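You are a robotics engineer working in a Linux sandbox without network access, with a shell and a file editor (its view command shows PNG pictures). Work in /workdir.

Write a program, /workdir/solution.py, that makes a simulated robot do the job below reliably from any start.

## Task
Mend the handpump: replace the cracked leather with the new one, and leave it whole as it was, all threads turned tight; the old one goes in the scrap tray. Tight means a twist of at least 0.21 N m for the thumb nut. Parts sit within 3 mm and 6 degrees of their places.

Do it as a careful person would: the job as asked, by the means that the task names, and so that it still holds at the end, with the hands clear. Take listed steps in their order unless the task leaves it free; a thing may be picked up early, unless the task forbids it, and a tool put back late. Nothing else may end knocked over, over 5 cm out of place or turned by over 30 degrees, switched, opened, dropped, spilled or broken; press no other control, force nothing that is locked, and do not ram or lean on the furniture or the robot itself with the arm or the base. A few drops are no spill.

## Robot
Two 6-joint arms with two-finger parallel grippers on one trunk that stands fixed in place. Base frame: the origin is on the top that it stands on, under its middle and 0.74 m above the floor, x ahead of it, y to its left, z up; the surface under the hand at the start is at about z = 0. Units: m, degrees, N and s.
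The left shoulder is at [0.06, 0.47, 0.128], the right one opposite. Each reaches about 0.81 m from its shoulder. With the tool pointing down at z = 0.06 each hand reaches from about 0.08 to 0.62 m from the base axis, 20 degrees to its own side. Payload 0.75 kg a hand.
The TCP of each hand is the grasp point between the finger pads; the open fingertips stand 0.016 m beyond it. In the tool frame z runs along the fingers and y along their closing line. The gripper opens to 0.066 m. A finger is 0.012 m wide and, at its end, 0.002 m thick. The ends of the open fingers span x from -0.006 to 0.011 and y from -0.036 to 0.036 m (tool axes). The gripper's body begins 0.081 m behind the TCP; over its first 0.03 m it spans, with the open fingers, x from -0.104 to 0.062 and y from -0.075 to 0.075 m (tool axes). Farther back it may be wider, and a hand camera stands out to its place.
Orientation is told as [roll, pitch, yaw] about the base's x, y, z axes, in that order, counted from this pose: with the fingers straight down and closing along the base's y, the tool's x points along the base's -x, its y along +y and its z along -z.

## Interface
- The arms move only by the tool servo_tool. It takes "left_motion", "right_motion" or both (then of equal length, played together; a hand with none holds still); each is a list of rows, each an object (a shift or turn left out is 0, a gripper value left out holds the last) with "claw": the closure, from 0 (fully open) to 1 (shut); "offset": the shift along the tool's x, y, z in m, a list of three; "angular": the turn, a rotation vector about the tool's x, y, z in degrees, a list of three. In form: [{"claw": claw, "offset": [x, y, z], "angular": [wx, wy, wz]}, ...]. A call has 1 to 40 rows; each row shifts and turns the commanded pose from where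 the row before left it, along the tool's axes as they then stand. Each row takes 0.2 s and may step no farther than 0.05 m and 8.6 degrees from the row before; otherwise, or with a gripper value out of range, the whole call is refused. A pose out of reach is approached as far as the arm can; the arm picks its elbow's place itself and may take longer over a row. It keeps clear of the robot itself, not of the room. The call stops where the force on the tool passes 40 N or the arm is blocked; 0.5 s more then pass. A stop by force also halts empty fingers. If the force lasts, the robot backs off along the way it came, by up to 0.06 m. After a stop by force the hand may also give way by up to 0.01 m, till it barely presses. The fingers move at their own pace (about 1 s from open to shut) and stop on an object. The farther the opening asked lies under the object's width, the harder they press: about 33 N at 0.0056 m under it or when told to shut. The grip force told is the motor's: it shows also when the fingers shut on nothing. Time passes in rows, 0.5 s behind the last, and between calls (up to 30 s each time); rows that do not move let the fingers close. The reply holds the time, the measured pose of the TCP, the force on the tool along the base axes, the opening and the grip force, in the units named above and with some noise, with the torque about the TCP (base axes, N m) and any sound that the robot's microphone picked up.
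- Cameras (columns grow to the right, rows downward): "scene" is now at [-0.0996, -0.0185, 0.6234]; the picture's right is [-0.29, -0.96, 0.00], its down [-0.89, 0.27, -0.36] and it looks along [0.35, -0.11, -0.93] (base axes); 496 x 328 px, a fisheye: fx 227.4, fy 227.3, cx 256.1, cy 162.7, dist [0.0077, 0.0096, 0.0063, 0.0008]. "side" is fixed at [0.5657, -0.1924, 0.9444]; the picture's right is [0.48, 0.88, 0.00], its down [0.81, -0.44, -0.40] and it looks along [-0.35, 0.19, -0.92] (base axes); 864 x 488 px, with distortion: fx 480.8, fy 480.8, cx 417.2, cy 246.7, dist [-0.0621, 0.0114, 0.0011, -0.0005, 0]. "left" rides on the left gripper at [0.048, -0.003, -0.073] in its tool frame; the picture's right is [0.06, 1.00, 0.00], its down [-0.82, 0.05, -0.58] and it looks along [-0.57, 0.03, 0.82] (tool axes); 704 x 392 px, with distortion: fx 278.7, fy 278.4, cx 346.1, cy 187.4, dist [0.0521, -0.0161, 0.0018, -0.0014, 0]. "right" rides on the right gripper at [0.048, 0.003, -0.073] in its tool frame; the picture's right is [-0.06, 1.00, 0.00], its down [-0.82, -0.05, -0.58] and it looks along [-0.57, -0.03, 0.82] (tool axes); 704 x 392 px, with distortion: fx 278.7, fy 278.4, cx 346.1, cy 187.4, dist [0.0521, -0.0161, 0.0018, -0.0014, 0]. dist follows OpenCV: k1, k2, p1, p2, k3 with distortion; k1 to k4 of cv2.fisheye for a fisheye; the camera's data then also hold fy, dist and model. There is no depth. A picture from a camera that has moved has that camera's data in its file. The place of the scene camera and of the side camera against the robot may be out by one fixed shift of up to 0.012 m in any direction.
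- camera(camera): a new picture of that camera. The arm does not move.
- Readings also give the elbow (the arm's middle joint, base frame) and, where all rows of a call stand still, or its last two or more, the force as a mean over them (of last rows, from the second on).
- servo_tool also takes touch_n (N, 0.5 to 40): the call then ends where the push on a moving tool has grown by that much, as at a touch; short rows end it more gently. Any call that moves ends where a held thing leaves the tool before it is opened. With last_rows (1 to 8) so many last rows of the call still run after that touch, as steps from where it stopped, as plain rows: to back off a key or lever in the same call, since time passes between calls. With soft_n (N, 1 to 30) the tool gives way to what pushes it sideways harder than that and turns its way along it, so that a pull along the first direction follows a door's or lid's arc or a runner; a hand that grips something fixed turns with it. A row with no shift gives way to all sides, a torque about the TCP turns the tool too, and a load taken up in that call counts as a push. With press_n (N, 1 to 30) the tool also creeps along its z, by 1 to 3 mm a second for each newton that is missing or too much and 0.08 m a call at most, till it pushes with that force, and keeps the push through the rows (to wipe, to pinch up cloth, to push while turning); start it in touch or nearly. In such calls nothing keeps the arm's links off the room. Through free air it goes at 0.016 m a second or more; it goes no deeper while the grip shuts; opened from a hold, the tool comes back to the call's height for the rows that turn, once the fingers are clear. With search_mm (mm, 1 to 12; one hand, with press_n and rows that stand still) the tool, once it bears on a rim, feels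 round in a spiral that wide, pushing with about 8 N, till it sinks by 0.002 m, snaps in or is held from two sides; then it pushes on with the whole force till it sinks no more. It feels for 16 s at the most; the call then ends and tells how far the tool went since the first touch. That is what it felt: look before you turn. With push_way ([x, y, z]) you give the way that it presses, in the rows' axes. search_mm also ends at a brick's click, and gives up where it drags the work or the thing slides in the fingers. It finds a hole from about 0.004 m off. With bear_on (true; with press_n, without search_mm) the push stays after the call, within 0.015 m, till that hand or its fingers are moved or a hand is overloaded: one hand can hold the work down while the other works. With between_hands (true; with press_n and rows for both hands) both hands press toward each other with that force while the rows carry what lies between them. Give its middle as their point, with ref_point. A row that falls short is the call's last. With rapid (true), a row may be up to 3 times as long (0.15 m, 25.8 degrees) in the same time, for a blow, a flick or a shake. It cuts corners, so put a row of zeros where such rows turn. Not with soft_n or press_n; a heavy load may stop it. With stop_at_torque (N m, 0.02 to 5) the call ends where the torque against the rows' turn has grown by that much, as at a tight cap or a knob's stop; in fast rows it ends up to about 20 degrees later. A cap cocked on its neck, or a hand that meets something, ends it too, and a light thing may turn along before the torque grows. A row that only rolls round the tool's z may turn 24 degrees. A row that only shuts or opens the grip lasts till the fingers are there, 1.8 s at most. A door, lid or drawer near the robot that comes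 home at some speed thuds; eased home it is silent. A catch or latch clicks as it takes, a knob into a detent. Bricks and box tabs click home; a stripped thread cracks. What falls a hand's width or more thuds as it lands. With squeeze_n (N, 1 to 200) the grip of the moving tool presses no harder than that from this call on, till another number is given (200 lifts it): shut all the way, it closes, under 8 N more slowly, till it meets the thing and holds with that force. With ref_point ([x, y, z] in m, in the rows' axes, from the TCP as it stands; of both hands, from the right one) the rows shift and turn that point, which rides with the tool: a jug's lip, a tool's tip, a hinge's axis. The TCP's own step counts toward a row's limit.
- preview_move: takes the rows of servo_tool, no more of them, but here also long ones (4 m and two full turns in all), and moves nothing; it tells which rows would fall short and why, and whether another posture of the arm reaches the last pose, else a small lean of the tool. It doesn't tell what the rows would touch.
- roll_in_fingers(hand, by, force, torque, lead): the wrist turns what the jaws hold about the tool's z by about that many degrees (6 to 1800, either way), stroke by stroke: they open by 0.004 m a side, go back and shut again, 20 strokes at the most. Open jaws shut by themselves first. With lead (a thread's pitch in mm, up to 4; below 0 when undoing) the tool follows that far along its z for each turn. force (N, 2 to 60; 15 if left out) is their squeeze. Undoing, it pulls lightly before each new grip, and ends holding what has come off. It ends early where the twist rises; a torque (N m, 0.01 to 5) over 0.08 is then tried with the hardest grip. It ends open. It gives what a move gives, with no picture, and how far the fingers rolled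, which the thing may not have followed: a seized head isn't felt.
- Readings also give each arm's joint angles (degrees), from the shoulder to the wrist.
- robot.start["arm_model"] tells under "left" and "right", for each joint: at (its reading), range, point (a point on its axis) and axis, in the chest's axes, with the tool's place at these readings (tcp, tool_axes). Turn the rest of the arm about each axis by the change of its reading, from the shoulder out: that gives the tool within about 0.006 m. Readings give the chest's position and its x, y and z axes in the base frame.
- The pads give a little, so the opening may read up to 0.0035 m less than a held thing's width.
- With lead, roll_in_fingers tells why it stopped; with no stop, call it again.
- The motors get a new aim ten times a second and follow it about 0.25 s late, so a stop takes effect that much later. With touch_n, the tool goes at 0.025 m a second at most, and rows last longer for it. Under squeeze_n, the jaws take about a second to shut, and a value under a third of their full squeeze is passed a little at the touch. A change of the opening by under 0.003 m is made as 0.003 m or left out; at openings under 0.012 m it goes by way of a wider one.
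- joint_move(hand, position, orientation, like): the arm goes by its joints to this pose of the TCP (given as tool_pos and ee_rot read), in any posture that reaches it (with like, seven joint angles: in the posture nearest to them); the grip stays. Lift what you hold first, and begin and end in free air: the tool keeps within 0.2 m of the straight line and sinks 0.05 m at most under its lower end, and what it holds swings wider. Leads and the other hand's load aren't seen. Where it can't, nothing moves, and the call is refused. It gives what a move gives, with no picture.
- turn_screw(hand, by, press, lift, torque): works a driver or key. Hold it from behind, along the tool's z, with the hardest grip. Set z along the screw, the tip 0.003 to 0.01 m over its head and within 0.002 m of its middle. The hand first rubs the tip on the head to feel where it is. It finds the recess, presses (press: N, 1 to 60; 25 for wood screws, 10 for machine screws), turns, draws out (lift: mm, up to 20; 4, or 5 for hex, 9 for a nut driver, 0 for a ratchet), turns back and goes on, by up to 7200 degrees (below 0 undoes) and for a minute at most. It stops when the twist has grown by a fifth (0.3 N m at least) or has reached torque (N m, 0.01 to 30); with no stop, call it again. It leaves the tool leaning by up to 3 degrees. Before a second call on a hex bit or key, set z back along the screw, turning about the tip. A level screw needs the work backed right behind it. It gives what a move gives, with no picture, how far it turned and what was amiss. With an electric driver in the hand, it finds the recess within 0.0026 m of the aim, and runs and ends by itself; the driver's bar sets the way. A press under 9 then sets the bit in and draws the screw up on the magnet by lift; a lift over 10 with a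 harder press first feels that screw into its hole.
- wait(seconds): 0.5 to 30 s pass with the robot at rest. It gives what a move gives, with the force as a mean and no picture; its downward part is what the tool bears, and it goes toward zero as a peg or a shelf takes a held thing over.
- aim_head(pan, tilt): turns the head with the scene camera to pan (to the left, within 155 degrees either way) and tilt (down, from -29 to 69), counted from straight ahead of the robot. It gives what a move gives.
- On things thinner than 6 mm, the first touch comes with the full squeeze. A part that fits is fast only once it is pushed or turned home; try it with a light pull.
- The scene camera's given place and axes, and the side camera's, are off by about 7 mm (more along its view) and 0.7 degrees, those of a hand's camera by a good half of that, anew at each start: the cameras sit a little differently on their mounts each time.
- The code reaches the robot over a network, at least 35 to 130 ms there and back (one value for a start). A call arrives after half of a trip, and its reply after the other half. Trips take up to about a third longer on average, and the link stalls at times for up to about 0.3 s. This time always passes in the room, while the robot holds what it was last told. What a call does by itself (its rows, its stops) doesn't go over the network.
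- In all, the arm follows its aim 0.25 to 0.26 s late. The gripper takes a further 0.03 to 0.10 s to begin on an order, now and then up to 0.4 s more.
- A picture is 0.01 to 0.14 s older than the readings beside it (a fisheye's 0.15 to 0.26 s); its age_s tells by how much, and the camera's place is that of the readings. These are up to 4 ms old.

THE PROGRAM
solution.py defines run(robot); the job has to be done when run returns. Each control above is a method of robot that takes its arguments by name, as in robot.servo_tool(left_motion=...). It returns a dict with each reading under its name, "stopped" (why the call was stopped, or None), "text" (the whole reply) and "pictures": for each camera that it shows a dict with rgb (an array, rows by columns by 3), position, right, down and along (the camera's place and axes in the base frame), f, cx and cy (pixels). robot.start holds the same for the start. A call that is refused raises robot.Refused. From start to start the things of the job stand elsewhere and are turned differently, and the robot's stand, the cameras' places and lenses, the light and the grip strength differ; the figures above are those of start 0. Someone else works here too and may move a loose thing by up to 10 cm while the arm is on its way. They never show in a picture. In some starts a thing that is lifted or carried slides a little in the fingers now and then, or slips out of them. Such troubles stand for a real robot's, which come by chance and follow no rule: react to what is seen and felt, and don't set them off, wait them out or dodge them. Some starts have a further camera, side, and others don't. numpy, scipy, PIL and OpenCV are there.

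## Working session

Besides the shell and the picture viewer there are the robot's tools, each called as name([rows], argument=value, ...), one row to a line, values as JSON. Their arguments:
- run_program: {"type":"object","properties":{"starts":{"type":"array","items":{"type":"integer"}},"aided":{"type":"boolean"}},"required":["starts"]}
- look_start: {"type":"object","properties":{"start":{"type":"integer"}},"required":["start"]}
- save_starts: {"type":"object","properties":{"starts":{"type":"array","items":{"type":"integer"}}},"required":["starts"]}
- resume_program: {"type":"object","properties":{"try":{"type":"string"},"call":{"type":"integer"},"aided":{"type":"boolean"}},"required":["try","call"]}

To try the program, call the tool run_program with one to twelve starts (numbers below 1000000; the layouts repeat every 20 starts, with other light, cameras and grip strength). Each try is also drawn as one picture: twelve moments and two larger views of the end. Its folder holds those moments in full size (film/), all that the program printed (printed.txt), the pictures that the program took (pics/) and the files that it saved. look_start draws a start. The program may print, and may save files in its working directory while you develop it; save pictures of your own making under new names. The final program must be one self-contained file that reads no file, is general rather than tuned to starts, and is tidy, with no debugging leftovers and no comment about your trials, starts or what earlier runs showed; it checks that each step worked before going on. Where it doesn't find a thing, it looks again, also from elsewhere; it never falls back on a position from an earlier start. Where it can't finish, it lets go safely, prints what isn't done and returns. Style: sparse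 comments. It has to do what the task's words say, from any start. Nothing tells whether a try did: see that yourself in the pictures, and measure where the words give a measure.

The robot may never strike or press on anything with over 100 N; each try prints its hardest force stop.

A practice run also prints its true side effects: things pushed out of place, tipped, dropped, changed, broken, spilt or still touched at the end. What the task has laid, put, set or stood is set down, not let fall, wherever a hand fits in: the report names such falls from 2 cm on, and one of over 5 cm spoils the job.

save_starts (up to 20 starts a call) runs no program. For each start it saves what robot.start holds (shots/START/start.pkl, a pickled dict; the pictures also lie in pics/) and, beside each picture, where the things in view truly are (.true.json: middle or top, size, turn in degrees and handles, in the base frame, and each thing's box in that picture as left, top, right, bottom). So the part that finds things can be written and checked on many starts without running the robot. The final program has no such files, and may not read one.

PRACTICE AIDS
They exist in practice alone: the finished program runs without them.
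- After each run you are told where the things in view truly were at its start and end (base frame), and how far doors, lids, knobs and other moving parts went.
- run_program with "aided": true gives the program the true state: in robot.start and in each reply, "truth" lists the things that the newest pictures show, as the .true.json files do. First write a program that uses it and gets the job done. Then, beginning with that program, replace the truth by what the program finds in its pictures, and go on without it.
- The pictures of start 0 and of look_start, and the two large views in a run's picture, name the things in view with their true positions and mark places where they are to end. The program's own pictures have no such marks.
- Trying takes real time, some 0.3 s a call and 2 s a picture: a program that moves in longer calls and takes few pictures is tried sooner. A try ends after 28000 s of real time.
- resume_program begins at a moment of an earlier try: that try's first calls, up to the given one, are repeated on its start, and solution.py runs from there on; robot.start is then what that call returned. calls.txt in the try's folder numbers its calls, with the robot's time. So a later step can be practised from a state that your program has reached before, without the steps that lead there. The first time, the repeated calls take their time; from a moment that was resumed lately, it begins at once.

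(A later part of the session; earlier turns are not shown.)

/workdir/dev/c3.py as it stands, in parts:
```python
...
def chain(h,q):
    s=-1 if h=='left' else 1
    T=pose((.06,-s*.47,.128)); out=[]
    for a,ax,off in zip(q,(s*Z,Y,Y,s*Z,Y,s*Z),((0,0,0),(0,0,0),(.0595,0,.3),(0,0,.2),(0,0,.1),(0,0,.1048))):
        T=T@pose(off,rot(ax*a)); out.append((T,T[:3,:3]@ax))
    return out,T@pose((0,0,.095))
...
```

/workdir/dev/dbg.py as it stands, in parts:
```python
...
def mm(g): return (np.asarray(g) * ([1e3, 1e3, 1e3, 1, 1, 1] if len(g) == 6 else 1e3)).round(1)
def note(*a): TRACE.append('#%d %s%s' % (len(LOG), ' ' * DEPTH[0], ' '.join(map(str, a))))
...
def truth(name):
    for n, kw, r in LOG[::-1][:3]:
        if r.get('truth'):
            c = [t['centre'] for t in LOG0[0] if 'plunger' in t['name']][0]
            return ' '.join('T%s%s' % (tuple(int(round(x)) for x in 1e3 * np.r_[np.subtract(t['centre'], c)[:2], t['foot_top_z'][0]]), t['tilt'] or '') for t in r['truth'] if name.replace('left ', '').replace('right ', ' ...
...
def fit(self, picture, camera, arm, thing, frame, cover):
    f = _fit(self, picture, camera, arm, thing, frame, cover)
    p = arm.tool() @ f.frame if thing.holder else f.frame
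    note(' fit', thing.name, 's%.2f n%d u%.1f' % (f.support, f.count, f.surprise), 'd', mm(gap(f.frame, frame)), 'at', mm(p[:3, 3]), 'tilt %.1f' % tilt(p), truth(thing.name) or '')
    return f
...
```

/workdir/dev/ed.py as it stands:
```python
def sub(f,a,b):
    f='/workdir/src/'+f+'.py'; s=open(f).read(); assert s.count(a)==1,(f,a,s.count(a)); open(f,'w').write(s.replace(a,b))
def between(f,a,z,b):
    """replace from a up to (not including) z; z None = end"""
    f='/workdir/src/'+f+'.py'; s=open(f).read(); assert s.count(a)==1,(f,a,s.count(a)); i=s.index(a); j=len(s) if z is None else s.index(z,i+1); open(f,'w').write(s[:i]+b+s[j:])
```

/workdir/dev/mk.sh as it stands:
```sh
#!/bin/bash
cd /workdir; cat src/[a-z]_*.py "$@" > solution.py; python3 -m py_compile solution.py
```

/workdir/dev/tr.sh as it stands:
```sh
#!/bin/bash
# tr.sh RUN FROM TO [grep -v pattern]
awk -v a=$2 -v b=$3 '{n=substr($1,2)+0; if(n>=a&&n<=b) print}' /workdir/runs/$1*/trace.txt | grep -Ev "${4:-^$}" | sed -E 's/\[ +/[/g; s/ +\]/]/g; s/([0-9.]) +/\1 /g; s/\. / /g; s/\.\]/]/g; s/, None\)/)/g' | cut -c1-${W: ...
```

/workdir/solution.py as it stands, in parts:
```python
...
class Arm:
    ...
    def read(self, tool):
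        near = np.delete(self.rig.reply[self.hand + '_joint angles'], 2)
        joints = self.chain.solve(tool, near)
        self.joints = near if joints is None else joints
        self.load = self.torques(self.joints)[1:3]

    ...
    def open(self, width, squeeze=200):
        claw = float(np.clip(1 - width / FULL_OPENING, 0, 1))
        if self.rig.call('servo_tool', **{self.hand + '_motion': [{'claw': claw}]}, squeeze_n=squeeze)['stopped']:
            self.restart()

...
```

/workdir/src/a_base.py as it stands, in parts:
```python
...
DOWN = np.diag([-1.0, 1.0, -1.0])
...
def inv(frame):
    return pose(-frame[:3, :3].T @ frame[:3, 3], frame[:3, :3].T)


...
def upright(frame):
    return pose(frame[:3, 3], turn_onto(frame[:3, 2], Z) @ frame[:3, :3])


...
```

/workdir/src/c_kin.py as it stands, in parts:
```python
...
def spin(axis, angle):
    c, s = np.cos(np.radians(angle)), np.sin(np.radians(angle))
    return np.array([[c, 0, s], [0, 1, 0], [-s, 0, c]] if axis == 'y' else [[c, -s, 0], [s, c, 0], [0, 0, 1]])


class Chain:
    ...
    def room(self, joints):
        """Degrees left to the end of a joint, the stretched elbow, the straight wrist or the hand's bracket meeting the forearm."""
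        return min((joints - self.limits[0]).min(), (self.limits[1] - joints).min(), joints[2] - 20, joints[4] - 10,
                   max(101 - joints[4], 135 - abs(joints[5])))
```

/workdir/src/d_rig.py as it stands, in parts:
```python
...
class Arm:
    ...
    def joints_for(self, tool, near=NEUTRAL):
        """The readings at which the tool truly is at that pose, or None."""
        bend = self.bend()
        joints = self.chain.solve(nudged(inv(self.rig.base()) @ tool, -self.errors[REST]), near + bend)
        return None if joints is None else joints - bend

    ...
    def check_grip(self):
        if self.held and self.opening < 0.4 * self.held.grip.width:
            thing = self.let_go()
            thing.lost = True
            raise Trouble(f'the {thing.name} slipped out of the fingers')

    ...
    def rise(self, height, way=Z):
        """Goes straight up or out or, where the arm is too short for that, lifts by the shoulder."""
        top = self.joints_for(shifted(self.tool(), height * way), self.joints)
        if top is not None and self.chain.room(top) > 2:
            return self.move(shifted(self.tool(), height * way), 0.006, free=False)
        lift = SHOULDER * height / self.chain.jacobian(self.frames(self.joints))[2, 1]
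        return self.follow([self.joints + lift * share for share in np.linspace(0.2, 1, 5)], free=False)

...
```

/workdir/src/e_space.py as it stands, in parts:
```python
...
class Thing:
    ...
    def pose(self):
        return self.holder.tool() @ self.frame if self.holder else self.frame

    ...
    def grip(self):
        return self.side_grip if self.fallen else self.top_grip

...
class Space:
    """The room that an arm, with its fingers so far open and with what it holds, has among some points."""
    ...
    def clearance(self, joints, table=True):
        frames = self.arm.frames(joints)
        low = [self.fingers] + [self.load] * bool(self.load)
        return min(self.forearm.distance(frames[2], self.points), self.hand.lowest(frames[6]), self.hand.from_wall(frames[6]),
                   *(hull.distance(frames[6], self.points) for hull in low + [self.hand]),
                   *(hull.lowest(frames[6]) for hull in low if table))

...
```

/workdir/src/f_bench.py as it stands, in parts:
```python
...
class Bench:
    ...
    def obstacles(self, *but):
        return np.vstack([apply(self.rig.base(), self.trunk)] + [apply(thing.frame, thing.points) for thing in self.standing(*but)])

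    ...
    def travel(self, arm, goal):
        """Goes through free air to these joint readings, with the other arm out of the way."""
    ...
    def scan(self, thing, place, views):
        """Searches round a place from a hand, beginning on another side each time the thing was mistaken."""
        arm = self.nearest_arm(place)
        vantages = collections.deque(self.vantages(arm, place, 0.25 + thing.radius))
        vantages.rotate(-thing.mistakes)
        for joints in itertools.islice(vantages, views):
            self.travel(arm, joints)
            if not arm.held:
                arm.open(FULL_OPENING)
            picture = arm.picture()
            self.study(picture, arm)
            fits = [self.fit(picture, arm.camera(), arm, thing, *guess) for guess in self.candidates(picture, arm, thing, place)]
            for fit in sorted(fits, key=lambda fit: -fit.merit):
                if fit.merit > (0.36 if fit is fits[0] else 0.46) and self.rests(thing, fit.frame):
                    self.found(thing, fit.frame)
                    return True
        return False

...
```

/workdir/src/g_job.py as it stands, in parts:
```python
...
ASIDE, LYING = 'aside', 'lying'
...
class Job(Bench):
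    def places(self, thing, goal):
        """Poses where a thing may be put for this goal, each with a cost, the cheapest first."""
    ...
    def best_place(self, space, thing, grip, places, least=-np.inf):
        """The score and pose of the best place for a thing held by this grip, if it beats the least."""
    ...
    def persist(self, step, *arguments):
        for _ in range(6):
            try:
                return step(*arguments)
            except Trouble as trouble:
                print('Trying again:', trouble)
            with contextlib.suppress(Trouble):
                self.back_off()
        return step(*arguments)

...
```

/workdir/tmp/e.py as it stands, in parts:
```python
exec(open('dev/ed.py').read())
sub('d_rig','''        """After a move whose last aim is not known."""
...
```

```bash
cd /workdir; cat dev/drop.py; cat tmp/d1.py; W=150 dev/tr.sh 030_start120 1225 1268 'learn|settle|open|twist| fit ' | head -20; END=13 python3 dev/res.py 030_start120 1266 11
```

```text
# ======== dev only: lets things slip
DROPPED, _RNG = collections.Counter(), np.random.default_rng(int(time.time()))
_push2 = Arm.push
def push2(self, goal, step=0.002, force=10):
    t = self.held
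    if t and force == 16 and goal[2, 3] - self.tool()[2, 3] > 0.02 and DROPPED[t.name] < DROPS.get(t.name, 0) and WHEN(t):
        DROPPED[t.name] += 1
        h = min(_RNG.uniform(0.017, 0.05), goal[2, 3] - self.tool()[2, 3])
        _push2(self, shifted(self.tool(), h * Z), step, force)
        note('DROP', t.name, round(1e3 * h), mm(t.pose[:3, 3])); print('DROP', t.name, round(1e3 * h))
        self.open(self.opening + 0.008); self.open(0); self.check_grip()
    return _push2(self, goal, step, force)
Arm.push = push2
_found = Bench.found
def found(self, thing, frame):
    _found(self, thing, frame); note('found', thing.name, mm(frame[:3, 3]), 'tilt %.0f' % np.degrees(np.arccos(np.clip(frame[2, 2], -1, 1))), 'seated' * thing.seated, truth(thing.name))
Bench.found = found
DROPS = {'left thumb nut': 2, 'right thumb nut': 2, 'weight': 2, 'barrel': 2}
WHEN = lambda t: t.foot < 0.012
_steps = Job.steps
Job.steps = lambda self: _steps(self)[:12]
#1244 carry right thumb nut [0 -64 150] 0.009000000000000015 t=2426
#1244 plan [0 -64 150] ('right', 'lean 15', array([0., -64., 150]))
#1244 take right thumb nut right [-1.7 -2.9 20.6] t=2426
#1248 drive left 3 [-133 374.9 323] miss [0.5 0.9 -1.7] q [16 -30 100 0 109 15] bias [0.07 0.3 0.04 0.01] drag [1.1 0.4]
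#1251 drive right 3 [-105.7 -191.9 55.7] miss [-0.9 1.3 -0] q [50 10 114 20 50 -81] bias [0.1 -0 0.08 0.09] drag [0.89 0.33]
#1253 TROUBLE the right thumb nut is not seen where it should be
#1253 TROUBLE the right thumb nut is not seen where it should be
#1253 carry right thumb nut [0 -64 150] 0.009000000000000015 t=2452
#1253 seek right thumb nut t=2452
#1253 scan right thumb nut  1 t=2452
#1255 drive right 2 [-79.6 -209.5 181.2] miss [-1.2 -1.3 0.6] q [53 5 93 3 80 -89] bias [-0.08 0.19 -0.02 0.03] drag [1 0.22]
#1259 drive right 2 [-131.4 -479 321.5] miss [0.3 1.4 -1] q [15 -30 100 -0 110 15] bias [0.02 0.21 0.01 0.04] drag [0.94 0.24]
#1262 scan right thumb nut  2 t=2475
#1264 drive left 2 [-217.4 72.1 188.5] miss [-1.6 0.4 1.2] q [73 1 97 3 83 15] bias [-0.16 0.48 -0 -0.17] drag [0.98 0.3]
#1266 found right thumb nut [-195.9 55.7 -0.1] tilt 0 T(-194, 53, -7)42 T(0, 64, 143)
#1266 plan [0 -64 150] ('right', 'lean 15', array([0., -64., 150]))
#1266 take right thumb nut right [-0.9 -3.3 20.6] t=2483
```

```bash
cd /workdir; END=13 python3 dev/res.py 030_start120 1244 11; python3 -c "import ast;ast.parse(open('solution.py').read())"
```

```text
(no output)
```

resume_program(try="030_start120", call=1244, aided=true)

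```text
start 120: the program ran to its end; ended at 3289 s after 506 calls; force stops 0; side effects: none; picture: runs/031_start120/film.png
truly, at the start (base frame, m): new leather middle [0.441, -0.169, 0.023], turned -101.0 degrees; pump barrel middle [0.354, 0.05, 0.09], turned -90.0 degrees; thumb nut middle [0.375, 0.114, 0.15], turned -90.0 degrees; thumb nut middle [0.375, -0.014, 0.15], turned -90.0 degrees; lift pump scrap top [0.31, -0.283, 0.004], turned -85.0 degrees; pump plunger middle [0.375, 0.05, 0.117], slid to -0.0 (shut 0.0, open 0.04); scrap tray middle [0.31, -0.283, 0.013], turned -85.0 degrees; peg board middle [0.441, -0.169, 0.012], turned -101.0 degrees; handpump leaflet middle [0.622, -0.105, 0.133], turned -94.0 degrees
truly, at the end (base frame, m): new leather middle [0.375, 0.05, 0.045], turned -165.0 degrees; pump barrel middle [0.353, 0.05, 0.09], turned -90.0 degrees; thumb nut middle [0.375, -0.014, 0.15], turned 81.0 degrees; thumb nut middle [0.375, 0.114, 0.15], turned 17.0 degrees; cracked leather middle [0.313, -0.28, 0.007], turned 16.0 degrees; lift pump scrap top [0.312, -0.279, 0.004], turned -85.0 degrees; scrap tray middle [0.312, -0.279, 0.013], turned -85.0 degrees; pump plunger middle [0.375, 0.05, 0.117], slid to -0.0 (shut 0.0, open 0.04)
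truly, parts that move: pump plunger slides from 0 (shut) to 40 (open) mm: -0 at the start, -0 to 1.2 on the way, -0 at the end
Trying again: the right thumb nut is not seen where it should be
Trying again: the right thumb nut is not seen where it should be
Trying again: the right thumb nut is not seen where it should be
The pump is mended.
calls 506 pictures 47 cpu 150
```

```bash
cd /workdir; W=170 dev/tr.sh 031_start120 25 190 'learn|open|twist|drive' | awk '!/ fit / || /s0\.[4-9]/' | head -70
```

```text
#28 carry right thumb nut [0 -64 150] 0.009000000000000015 t=2485
#28 plan [0 -64 150] ('right', 'lean 15', array([0., -64., 150]))
#28 take right thumb nut right [-1.7 -2.9 20.6] t=2485
#34 settle 0 [-1 0.3 2.2 0.3 -0.2 0.3]
#36 TROUBLE the right thumb nut is not seen where it should be
#36 TROUBLE the right thumb nut is not seen where it should be
#36 carry right thumb nut [0 -64 150] 0.009000000000000015 t=2510
#36 seek right thumb nut t=2510
#36 scan right thumb nut  1 t=2510
#45 scan right thumb nut  2 t=2535
#49 fit right thumb nut s0.48 n18 u0.5 d [-0.9 -1.2 -0.2 1.2 -1.4 1.1] at [-193.4 47.6 5.4] tilt 41.2 T(-194, 53, -7)42 T(0, 64, 143)
#49 fit right thumb nut s0.55 n20 u0.3 d [-0.9 0.1 0.1 -0 -0 0.9] at [-195 55.5 0.1] tilt 0.0 T(-194, 53, -7)42 T(0, 64, 143)
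#49 fit right thumb nut s0.55 n21 u0.3 d [0.1 0.6 -0.1 0.3 1.7 0.4] at [-187.5 57.6 5.5] tilt 40.5 T(-194, 53, -7)42 T(0, 64, 143)
#49 fit right thumb nut s0.46 n17 u0.4 d [-0.9 0.9 -0.2 -1.8 0.4 -0.1] at [-191.5 62 5.4] tilt 40.3 T(-194, 53, -7)42 T(0, 64, 143)
#49 plan [0 -64 150] ('left', 'lean 20', array([0., -64., 150]))
#49 take right thumb nut left [-4.4 -0.1 20.2] t=2545
#52 settle 0 [-0.3 -0.4 0.8 0.1 -0 -0.2]
#54 TROUBLE the right thumb nut is not seen where it should be
#54 TROUBLE the right thumb nut is not seen where it should be
#54 carry right thumb nut [0 -64 150] 0.009000000000000015 t=2557
#54 seek right thumb nut t=2557
#54 scan right thumb nut  1 t=2557
#58 fit right thumb nut s0.92 n14 u0.3 d [0.1 -0.5 0.3 -1.2 -2.1 -0.1] at [-184.9 49.1 15.2] tilt 87.6 T(-194, 53, -7)42 T(0, 64, 143)
#58 fit right thumb nut s0.69 n26 u0.5 d [-0.9 -1 -0 -2.6 1.6 -2.1] at [-188.6 50.2 5.5] tilt 42.1 T(-194, 53, -7)42 T(0, 64, 143)
#58 plan aside None
#58 plan lying ('left', 'lean 60', array([4.5, 210.3,   4.8]))
#58 take right thumb nut left [-11.3 0 14.5] t=2566
#61 settle 0 [-0.6 0.8 -1.2 0.1 -0.1 -0.2]
#63 TROUBLE the right thumb nut is not seen where it should be
#63 TROUBLE the right thumb nut is not seen where it should be
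#63 carry right thumb nut [0 -64 150] 0.009000000000000015 t=2606
#63 seek right thumb nut t=2606
#63 scan right thumb nut  1 t=2606
#68 fit right thumb nut s0.47 n17 u0.3 d [1.3 0 0 0.5 -0.1 -0.1] at [-197.4 48.7 5.6] tilt 41.6 T(-194, 53, -7)42 T(0, 64, 143)
#68 fit right thumb nut s0.61 n23 u0.7 d [-2.5 1.4 -0 -0.1 -0 -0.1] at [-196.4 56.5 -0] tilt 0.1 T(-194, 53, -7)42 T(0, 64, 143)
#68 fit right thumb nut s0.93 n35 u0.4 d [-0.7 -0.2 -0.1 -1.8 0.8 -1.8] at [-188.8 51.5 5.5] tilt 42.3 T(-194, 53, -7)42 T(0, 64, 143)
#68 plan [0 -64 150] ('left', 'lean 30', array([0., -64., 150]))
#68 take right thumb nut left [-6.5 0.3 19.3] t=2619
#71 settle 0 [-0.8 -0.4 -0.8 -0 0.1 -0.1]
#72 fit right thumb nut s0.91 n68 u0.3 d [0.5 -0.6 0.1 0 0 -0] at [-188.3 50.9 5.6] tilt 42.3 T(-194, 53, -7)42 T(0, 64, 143)
#73 settle 1 [-0.3 -0.1 -0.3 -0.1 -0 0.1]
#74 fit right thumb nut s0.89 n65 u0.2 d [0.4 -0.3 -0.2 -0 0 -0.1] at [-187.9 50.6 5.5] tilt 42.2 T(-194, 53, -7)42 T(0, 64, 143)
#75 settle 1 [-0.3 -0.1 0.5 0.2 0.1 -0.1]
#76 fit right thumb nut s0.80 n65 u0.2 d [-0.2 -0 0.3 0 0 -0.1] at [-188.1 50.6 5.7] tilt 42.2 T(-194, 53, -7)42 T(0, 64, 143)
#78 settle 2 [0.7 -0.2 0.3 0.3 -0.1 0.2]
#87 push h/lag/side/F -31.5/-1.5/0.9/-6 -25.9/-0.9/0.6/-5 -20.7/-0.7/0.5/-5 -16.6/-1.6/0.1/-4 -10.8/-0.8/1.1/-6 -5.2/-0.2/0.6/-6 -1.0/-1.0/0.8/-5 4.5/-0.5/0.8/-6
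#88 fit right thumb nut s0.60 n49 u0.3 d [-0.3 0.1 0.3 0 0.1 0] at [-188.7 50.7 45] tilt 42.1 T(-195, 53, 32)42 T(0, 64, 143)
#88 fit right thumb nut s0.62 n59 u0.7 d [1.6 0.1 0.8 0.4 7.7 -0.1] at [-190.2 51.6 44.1] tilt 34.5 T(-195, 53, 32)42 T(0, 64, 143)
#88 put left right thumb nut [0 -64 150] 0.009000000000000015 t=2651
#93 fit right thumb nut s0.42 n35 u0.5 d [0.2 -0.2 -0.5 -0 -0.6 -0] at [-0.6 -64 184.8] tilt 0.6 T(-1, -63, 182)8 T(0, 64, 143)
#93 fit right thumb nut s0.47 n39 u0.4 d [0.1 -0.1 -1.3 -0.3 -2.4 -0.3] at [-0.7 -63.6 185.6] tilt 2.5 T(-1, -63, 182)8 T(0, 64, 143)
#95 settle 2 [0.6 0.1 0.6 0.1 -0 -0.2]
#96 fit right thumb nut s0.44 n37 u0.1 d [-0.1 -0 0.2 -0 -0 0] at [-0.5 -64.3 184.3] tilt 0.1 T(0, -64, 182)5 T(0, 64, 143)
#96 fit right thumb nut s0.45 n37 u0.1 d [-0.1 0 -0.1 -0.2 -0.3 -0.2] at [-0.6 -64.2 184.5] tilt 0.3 T(0, -64, 182)5 T(0, 64, 143)
#98 settle 2 [-0.1 0.6 0.5 0.1 0.2 0.2]
#99 fit right thumb nut s0.47 n40 u0.1 d [-0 0 -0 0.1 0 0] at [0.2 -64.7 165.6] tilt 0.3 T(0, -64, 163)5 T(0, 64, 143)
#99 fit right thumb nut s0.47 n38 u0.1 d [-0.2 -0 -0 0.2 -0.3 0.2] at [0.2 -64.6 165.5] tilt 0.4 T(0, -64, 163)5 T(0, 64, 143)
#103 settle 4 [-0.1 0.3 -0.9 -0.2 0.2 0.4]
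#104 fit right thumb nut s0.44 n37 u0.1 d [-0.1 -0.1 -0 0 -0.1 -0] at [0.1 -64 162.9] tilt 0.4 T(0, -64, 160)6 T(0, 64, 143)
#104 fit right thumb nut s0.45 n37 u0.1 d [0.1 0 -0.2 -0.1 0.3 0.1] at [0 -64.1 163.1] tilt 0.5 T(0, -64, 160)6 T(0, 64, 143)
#110 dip 6 left -1.8 at [-0.7 -64.6 154.2] F[-3.5, 4.5, -0.5] T[-0.02, 0.02, 0.04] w28.4 g33
#116 push h/lag/side/F 7.2/1.0/0.4/0 6.0/1.8/0.6/2 4.9/2.7/0.2/6 4.7/4.5/0.3/3 4.7/6.5/0.3/4 4.6/8.4/0.3/14
#120 fit right thumb nut s0.52 n36 u0.2 d [-0.1 0 -0.2 0 -0 0] at [-0.1 -63.9 149.9] tilt 0.0 T(0, -64, 150) T(0, 64, 143)
#120 fit right thumb nut s0.52 n36 u0.1 d [-0.1 0 -0.4 0 -0 0] at [-0.1 -63.9 149.7] tilt 0.0 T(0, -64, 150) T(0, 64, 143)
#121 run_down right thumb nut t=2700
#129 fit right thumb nut s0.66 n49 u0.3 d [-0.1 -0.1 -0.6 0 0 0] at [-0.2 -64 149.1] tilt 0.0 T(0, -64, 150) T(0, 64, 143)
#130 settle 1 [0.9 -1.2 -0.3 -0.1 0.1 -0.2]
#132 settle 2 [0.5 0 -0.5 -0 0 -0]
#133 settle 0 [0.6 0.1 -0.3 -0 0 -0]
#134 settle 0 [0.4 0.8 0.6 0.3 0.1 -0]
```

```bash
cd /workdir; python3 - <<'E'
exec(open('dev/ed.py').read())
sub('f_bench',"for fit in sorted(fits, key=lambda fit: -fit.merit):","for fit in sorted(fits, key=lambda fit: -fit.merit * fit.count):")
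sub('g_job',"        for _ in range(6):\n            try:\n                return step","        for _ in range(9):\n            try:\n                return step")
E
cat > dev/tip.py <<'E'

# ======== dev only: lets things fall over
TIPPED = set()
_put3 = Job.put
def put3(self, arm, thing, goal, entry=0.0):
    if goal is ASIDE and thing.name in TIP and thing.name not in TIPPED:
        TIPPED.add(thing.name)
        space = Space(arm, self.obstacles(), thing.grip.opening, margin=0.3)
        _, place = self.best_place(space, thing, inv(thing.frame), self.places(thing, goal))
        for lean, yaw in itertools.product((65, 55, 45), range(0, 360, 30)):
            tool = pose(place[:3, 3] + 0.035 * Z, spin('z', yaw) @ spin('y', lean) @ place[:3, :3]) @ inv(thing.frame)
            q = arm.joints_for(tool)
            if q is not None and arm.chain.room(q) > 8 and space.clearance(q) > 0.006 and abs(tool[2, 1]) < 0.3: break
        self.travel(arm, q); print('TIP', thing.name, lean)
        arm.open(arm.opening + 0.012); arm.rise(0.03); arm.open(0); arm.check_grip()
    return _put3(self, arm, thing, goal, entry)
Job.put = put3
_found = Bench.found
def found(self, thing, frame):
    _found(self, thing, frame); note('found', thing.name, mm(frame[:3, 3]), 'tilt %.0f' % np.degrees(np.arccos(np.clip(frame[2, 2], -1, 1))), 'seated' * thing.seated, truth(thing.name))
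Bench.found = found
TIP = ('left thumb nut', 'right thumb nut', 'weight')
_steps = Job.steps
Job.steps = lambda self: _steps(self)[:6]
E
dev/mk.sh dev/dbg.py dev/tip.py; sed -n '/def check_grip/,/def /p' src/d_rig.py
```

```text
    def check_grip(self):
        if self.held and self.opening < 0.4 * self.held.grip.width:
            thing = self.let_go()
            thing.lost = True
            raise Trouble(f'the {thing.name} slipped out of the fingers')

    def restart(self):
```

run_program(starts=[141,142,146], aided=true)

```text
start 141: the program ran to its end; ended at 603 s after 349 calls; force stops 0; side effects: none; picture: runs/032_start141/film.png
truly, at the start (base frame, m): new leather middle [0.278, -0.088, 0.023], turned -93.0 degrees; pump barrel middle [0.254, 0.1, 0.09], turned -90.0 degrees; thumb nut middle [0.275, 0.164, 0.15], turned -90.0 degrees; thumb nut middle [0.275, 0.036, 0.15], turned -90.0 degrees; lift pump scrap top [0.145, -0.215, 0.004], turned -68.0 degrees; pump plunger middle [0.275, 0.1, 0.117], slid to -0.0 (shut 0.0, open 0.04); peg board middle [0.278, -0.088, 0.012], turned -93.0 degrees; handpump leaflet middle [0.452, -0.259, 0.133], turned -97.0 degrees; scrap tray middle [0.145, -0.215, 0.013], turned -68.0 degrees
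truly, at the end (base frame, m): new leather middle [0.278, -0.088, 0.023], turned -93.0 degrees; valve weight middle [0.104, 0.099, 0.012], turned -114.0 degrees; pump barrel middle [0.424, 0.418, 0.06], turned -90.0 degrees; thumb nut middle [0.38, 0.264, 0.008], turned 14.0 degrees; thumb nut middle [0.425, 0.178, 0.008], turned -7.0 degrees; cracked leather middle [0.275, 0.1, 0.045], turned -80.0 degrees; lift pump scrap top [0.145, -0.215, 0.004], turned -68.0 degrees; pump plunger middle [0.446, 0.417, 0.088], slid to 0.0005 (shut 0.0, open 0.04); handpump leaflet middle [0.452, -0.259, 0.133], turned -97.0 degrees; scrap tray middle [0.145, -0.215, 0.013], turned -68.0 degrees
truly, parts that move: pump plunger slides from 0 (shut) to 40 (open) mm: -0 at the start, -0 to 0.6 on the way, 0.5 at the end
TIP left thumb nut 55
Trying again: the left thumb nut slipped out of the fingers
Trying again: the left arm does not reach far enough
TIP weight 45
Trying again: the weight slipped out of the fingers
The pump is mended.
calls 349 pictures 56 cpu 58

start 142: the program ran to its end; ended at 619 s after 361 calls; force stops 0; side effects: none; picture: runs/032_start142/film.png
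truly, at the start (base frame, m): new leather middle [0.212, -0.077, 0.023], turned -121.0 degrees; pump barrel middle [0.204, 0.1, 0.09], turned -90.0 degrees; thumb nut middle [0.225, 0.164, 0.15], turned -90.0 degrees; thumb nut middle [0.225, 0.036, 0.15], turned -90.0 degrees; lift pump scrap top [0.222, -0.252, 0.004], turned -96.0 degrees; pump plunger middle [0.225, 0.1, 0.117], slid to -0.0 (shut 0.0, open 0.04); handpump leaflet middle [0.44, -0.199, 0.133], turned -104.0 degrees; peg board middle [0.212, -0.077, 0.012], turned -121.0 degrees; scrap tray middle [0.222, -0.252, 0.013], turned -96.0 degrees
truly, at the end (base frame, m): new leather middle [0.212, -0.077, 0.023], turned -121.0 degrees; valve weight middle [0.283, 0.285, 0.012], turned -109.0 degrees; pump barrel middle [0.402, 0.363, 0.06], turned -90.0 degrees; thumb nut middle [0.365, 0.22, 0.008], turned -25.0 degrees; thumb nut middle [0.384, 0.121, 0.008], turned -44.0 degrees; cracked leather middle [0.225, 0.1, 0.045], turned -90.0 degrees; lift pump scrap top [0.222, -0.252, 0.004], turned -96.0 degrees; pump plunger middle [0.423, 0.363, 0.088], slid to 0.0006 (shut 0.0, open 0.04); scrap tray middle [0.222, -0.252, 0.013], turned -96.0 degrees; handpump leaflet middle [0.44, -0.199, 0.133], turned -104.0 degrees
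truly, parts that move: pump plunger slides from 0 (shut) to 40 (open) mm: -0 at the start, -0 to 0.6 on the way, 0.6 at the end
TIP left thumb nut 45
Trying again: the left thumb nut slipped out of the fingers
Trying again: the left arm does not reach far enough
TIP weight 45
Trying again: the weight slipped out of the fingers
The pump is mended.
calls 361 pictures 57 cpu 61

start 146: the program ran to its end; ended at 740 s after 440 calls; force stops 0; side effects: none; picture: runs/032_start146/film.png
truly, at the start (base frame, m): new leather middle [0.419, -0.126, 0.023], turned -76.0 degrees; pump barrel middle [0.354, 0.05, 0.09], turned -90.0 degrees; thumb nut middle [0.375, 0.114, 0.15], turned -90.0 degrees; thumb nut middle [0.375, -0.014, 0.15], turned -90.0 degrees; lift pump scrap top [0.317, -0.278, 0.004], turned -102.0 degrees; pump plunger middle [0.375, 0.05, 0.117], slid to -0.0 (shut 0.0, open 0.04); scrap tray middle [0.317, -0.278, 0.013], turned -102.0 degrees; peg board middle [0.419, -0.126, 0.012], turned -76.0 degrees; handpump leaflet middle [0.637, -0.142, 0.133], turned -82.0 degrees
truly, at the end (base frame, m): new leather middle [0.419, -0.126, 0.023], turned -76.0 degrees; valve weight middle [0.208, 0.018, 0.012], turned -83.0 degrees; pump barrel middle [0.388, 0.316, 0.06], turned -90.0 degrees; thumb nut middle [0.183, 0.113, 0.008], turned 157.0 degrees; thumb nut middle [0.228, -0.159, 0.008], turned 161.0 degrees; cracked leather middle [0.375, 0.05, 0.045], turned -90.0 degrees; lift pump scrap top [0.317, -0.278, 0.004], turned -102.0 degrees; pump plunger middle [0.41, 0.316, 0.087], slid to 0.0 (shut 0.0, open 0.04); scrap tray middle [0.317, -0.278, 0.013], turned -102.0 degrees
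truly, parts that move: pump plunger slides from 0 (shut) to 40 (open) mm: -0 at the start, -0 to 0.6 on the way, 0 at the end
TIP left thumb nut 55
Trying again: the left thumb nut slipped out of the fingers
TIP right thumb nut 45
Trying again: the right thumb nut slipped out of the fingers
Trying again: the left arm does not reach far enough
The pump is mended.
calls 440 pictures 60 cpu 53
```

```bash
cd /workdir; for s in 141 142 146; do echo $s; grep -hE 'found|plan' runs/032_start$s/trace.txt | sed -E 's/ +/ /g' | cut -c1-140 | grep -v "tilt 0 T.*, 0)$" | head -14; done
```

```text
141
#40 found scrap tray [-129.2 -315.6 -1.9] tilt 2 T(-130, -315, 0)
#119 plan aside ('left', 'lean 0', array([111.4, 158.7, 0. ]))
#151 found left thumb nut [104.7 163.6 -0.3] tilt 0 T(105, 164, 0) T(0, -64, 142)
#232 plan aside ('left', 'lean 0', array([150.1, 78.2, 0. ]))
#270 plan aside ('left', 'lean 0', array([172.5, 317.6, 0. ]))
#314 plan aside ('left', 'lean 0', array([-170.7, 1. , 0. ]))
142
#40 found scrap tray [ -2.4 -354. -1.7] tilt 2 T(-3, -352, 0)
#119 plan aside ('left', 'lean 0', array([141.7, 121. , 0. ]))
#150 found left thumb nut [140. 120.6 -0.2] tilt 0 T(140, 120, 0) T(0, -64, 142)
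#241 plan aside ('left', 'lean 0', array([159.5, 22.4, 0. ]))
#284 plan aside ('left', 'lean 0', array([200. , 262.2, 0. ]))
#321 found barrel [201.9 262.6 2.1] tilt 0 T(177, 263, 0)1
#325 plan aside ('left', 'lean 0', array([ 59.7, 182.6, 0. ]))
146
#40 found scrap tray [ -57.2 -327.9 -1.3] tilt 2 T(-58, -328, 0)
#125 plan aside ('left', 'lean 0', array([-185.9, 66.9, 0. ]))
#158 found left thumb nut [-191.5 63.2 -0.2] tilt 0 T(-192, 63, 0) T(0, -64, 142)
#298 plan aside ('right', 'lean 15', array([-106.8, -193.7, 0. ]))
#338 found right thumb nut [-148.5 -209.8 -0.2] tilt 0 T(-192, 63, 0) T(-147, -209, 0)180
#338 plan aside ('left', 'lean 10', array([ 34.3, 265.9, 0. ]))
#382 found barrel [ 35.9 264.1 0.1] tilt 0 T(14, 266, -1)1
#386 plan aside ('left', 'lean 0', array([-166.8, -32.7, 0. ]))
```

```bash
cd /workdir; python3 - <<'E'
s=open('dev/tip.py').read()
a=s.index("        _, place = self.best_place"); b=s.index("        self.travel(arm, q)")
s=s[:a]+'''        for height, (_, place), lean, yaw in itertools.product((0.03, 0.045, 0.06), self.places(thing, goal)[:60:3], (85, 75), range(0, 360, 30)):
            tool = pose(place[:3, 3] + height * Z, spin('z', yaw) @ spin('y', lean) @ upright(thing.pose)[:3, :3].T @ thing.pose[:3, :3]) @ pose(turn=inv(thing.frame)[:3, :3] @ inv(thing.frame)[:3, :3].T)
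            tool = pose(place[:3, 3] + height * Z, spin('z', yaw) @ spin('y', lean) @ DOWN)
            q = arm.joints_for(tool)
            if q is not None and arm.chain.room(q) > 8 and space.clearance(q) > 0.006: break
        print(height)
'''+s[b:]
open('dev/tip.py','w').write(s)
E
dev/mk.sh dev/dbg.py dev/tip.py
```

```text
(no output)
```

run_program(starts=[143,144], aided=true)

```text
start 143: the program ran to its end; ended at 696 s after 389 calls; force stops 1, the hardest at 58 N; side effects: none; picture: runs/033_start143/film.png
truly, at the start (base frame, m): new leather middle [0.253, -0.145, 0.023], turned -70.0 degrees; pump barrel middle [0.254, 0.1, 0.09], turned -90.0 degrees; thumb nut middle [0.275, 0.164, 0.15], turned -90.0 degrees; thumb nut middle [0.275, 0.036, 0.15], turned -90.0 degrees; lift pump scrap top [0.128, -0.118, 0.004], turned -74.0 degrees; pump plunger middle [0.275, 0.1, 0.117], slid to -0.0 (shut 0.0, open 0.04); peg board middle [0.253, -0.145, 0.012], turned -70.0 degrees; handpump leaflet middle [0.513, -0.139, 0.133], turned -102.0 degrees; scrap tray middle [0.128, -0.118, 0.013], turned -74.0 degrees
truly, at the end (base frame, m): new leather middle [0.253, -0.145, 0.023], turned -70.0 degrees; valve weight middle [0.121, 0.076, 0.012], turned -82.0 degrees; pump barrel middle [0.426, 0.432, 0.06], turned -90.0 degrees; thumb nut middle [0.386, 0.276, 0.008], turned -1.0 degrees; thumb nut middle [0.062, 0.142, 0.008], turned 118.0 degrees; cracked leather middle [0.275, 0.1, 0.045], turned -90.0 degrees; lift pump scrap top [0.128, -0.118, 0.004], turned -74.0 degrees; pump plunger middle [0.447, 0.432, 0.088], slid to 0.0006 (shut 0.0, open 0.04); peg board middle [0.253, -0.145, 0.012], turned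 -70.0 degrees; scrap tray middle [0.128, -0.118, 0.013], turned -74.0 degrees
truly, parts that move: pump plunger slides from 0 (shut) to 40 (open) mm: -0 at the start, -0 to 0.6 on the way, 0.6 at the end
0.06
Trying again: the left arm does not reach far enough
0.06
TIP right thumb nut 75
Trying again: the right thumb nut slipped out of the fingers
0.06
Trying again: the left arm was stopped (stopped in row 13 (left hand): the force on the tool passed its limit at 58 N (the readings are from after the stop); the commanded pose is now the measured one)
The pump is mended.
calls 389 pictures 58 cpu 57

start 144: the program ran to its end; ended at 686 s after 412 calls; force stops 0; side effects: none; picture: runs/033_start144/film.png
truly, at the start (base frame, m): new leather middle [0.307, -0.149, 0.023], turned -91.0 degrees; pump barrel middle [0.254, 0.05, 0.09], turned -90.0 degrees; thumb nut middle [0.275, 0.114, 0.15], turned -90.0 degrees; thumb nut middle [0.275, -0.014, 0.15], turned -90.0 degrees; lift pump scrap top [0.234, -0.282, 0.004], turned -83.0 degrees; pump plunger middle [0.275, 0.05, 0.117], slid to -0.0 (shut 0.0, open 0.04); peg board middle [0.307, -0.149, 0.012], turned -91.0 degrees; scrap tray middle [0.234, -0.282, 0.013], turned -83.0 degrees; handpump leaflet middle [0.486, -0.3, 0.133], turned -80.0 degrees
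truly, at the end (base frame, m): new leather middle [0.307, -0.149, 0.023], turned -91.0 degrees; valve weight middle [0.105, 0.099, 0.012], turned -84.0 degrees; pump barrel middle [0.424, 0.378, 0.06], turned -90.0 degrees; thumb nut middle [0.364, 0.239, 0.008], turned 0.0 degrees; thumb nut middle [0.124, -0.082, 0.008], turned 4.0 degrees; cracked leather middle [0.275, 0.05, 0.045], turned -90.0 degrees; lift pump scrap top [0.234, -0.282, 0.004], turned -83.0 degrees; pump plunger middle [0.445, 0.378, 0.088], slid to 0.0005 (shut 0.0, open 0.04); scrap tray middle [0.234, -0.282, 0.013], turned -83.0 degrees; handpump leaflet middle [0.486, -0.3, 0.133], turned -80.0 degrees; peg board middle [0.307, -0.149, 0.012], turned -91.0 degrees
truly, parts that move: pump plunger slides from 0 (shut) to 40 (open) mm: -0 at the start, -0 to 0.6 on the way, 0.5 at the end
0.06
Trying again: the left arm was stopped (out of reach)
0.06
Trying again: the right arm does not reach far enough
0.06
Trying again: the left arm does not reach far enough
The pump is mended.
calls 412 pictures 60 cpu 50
```

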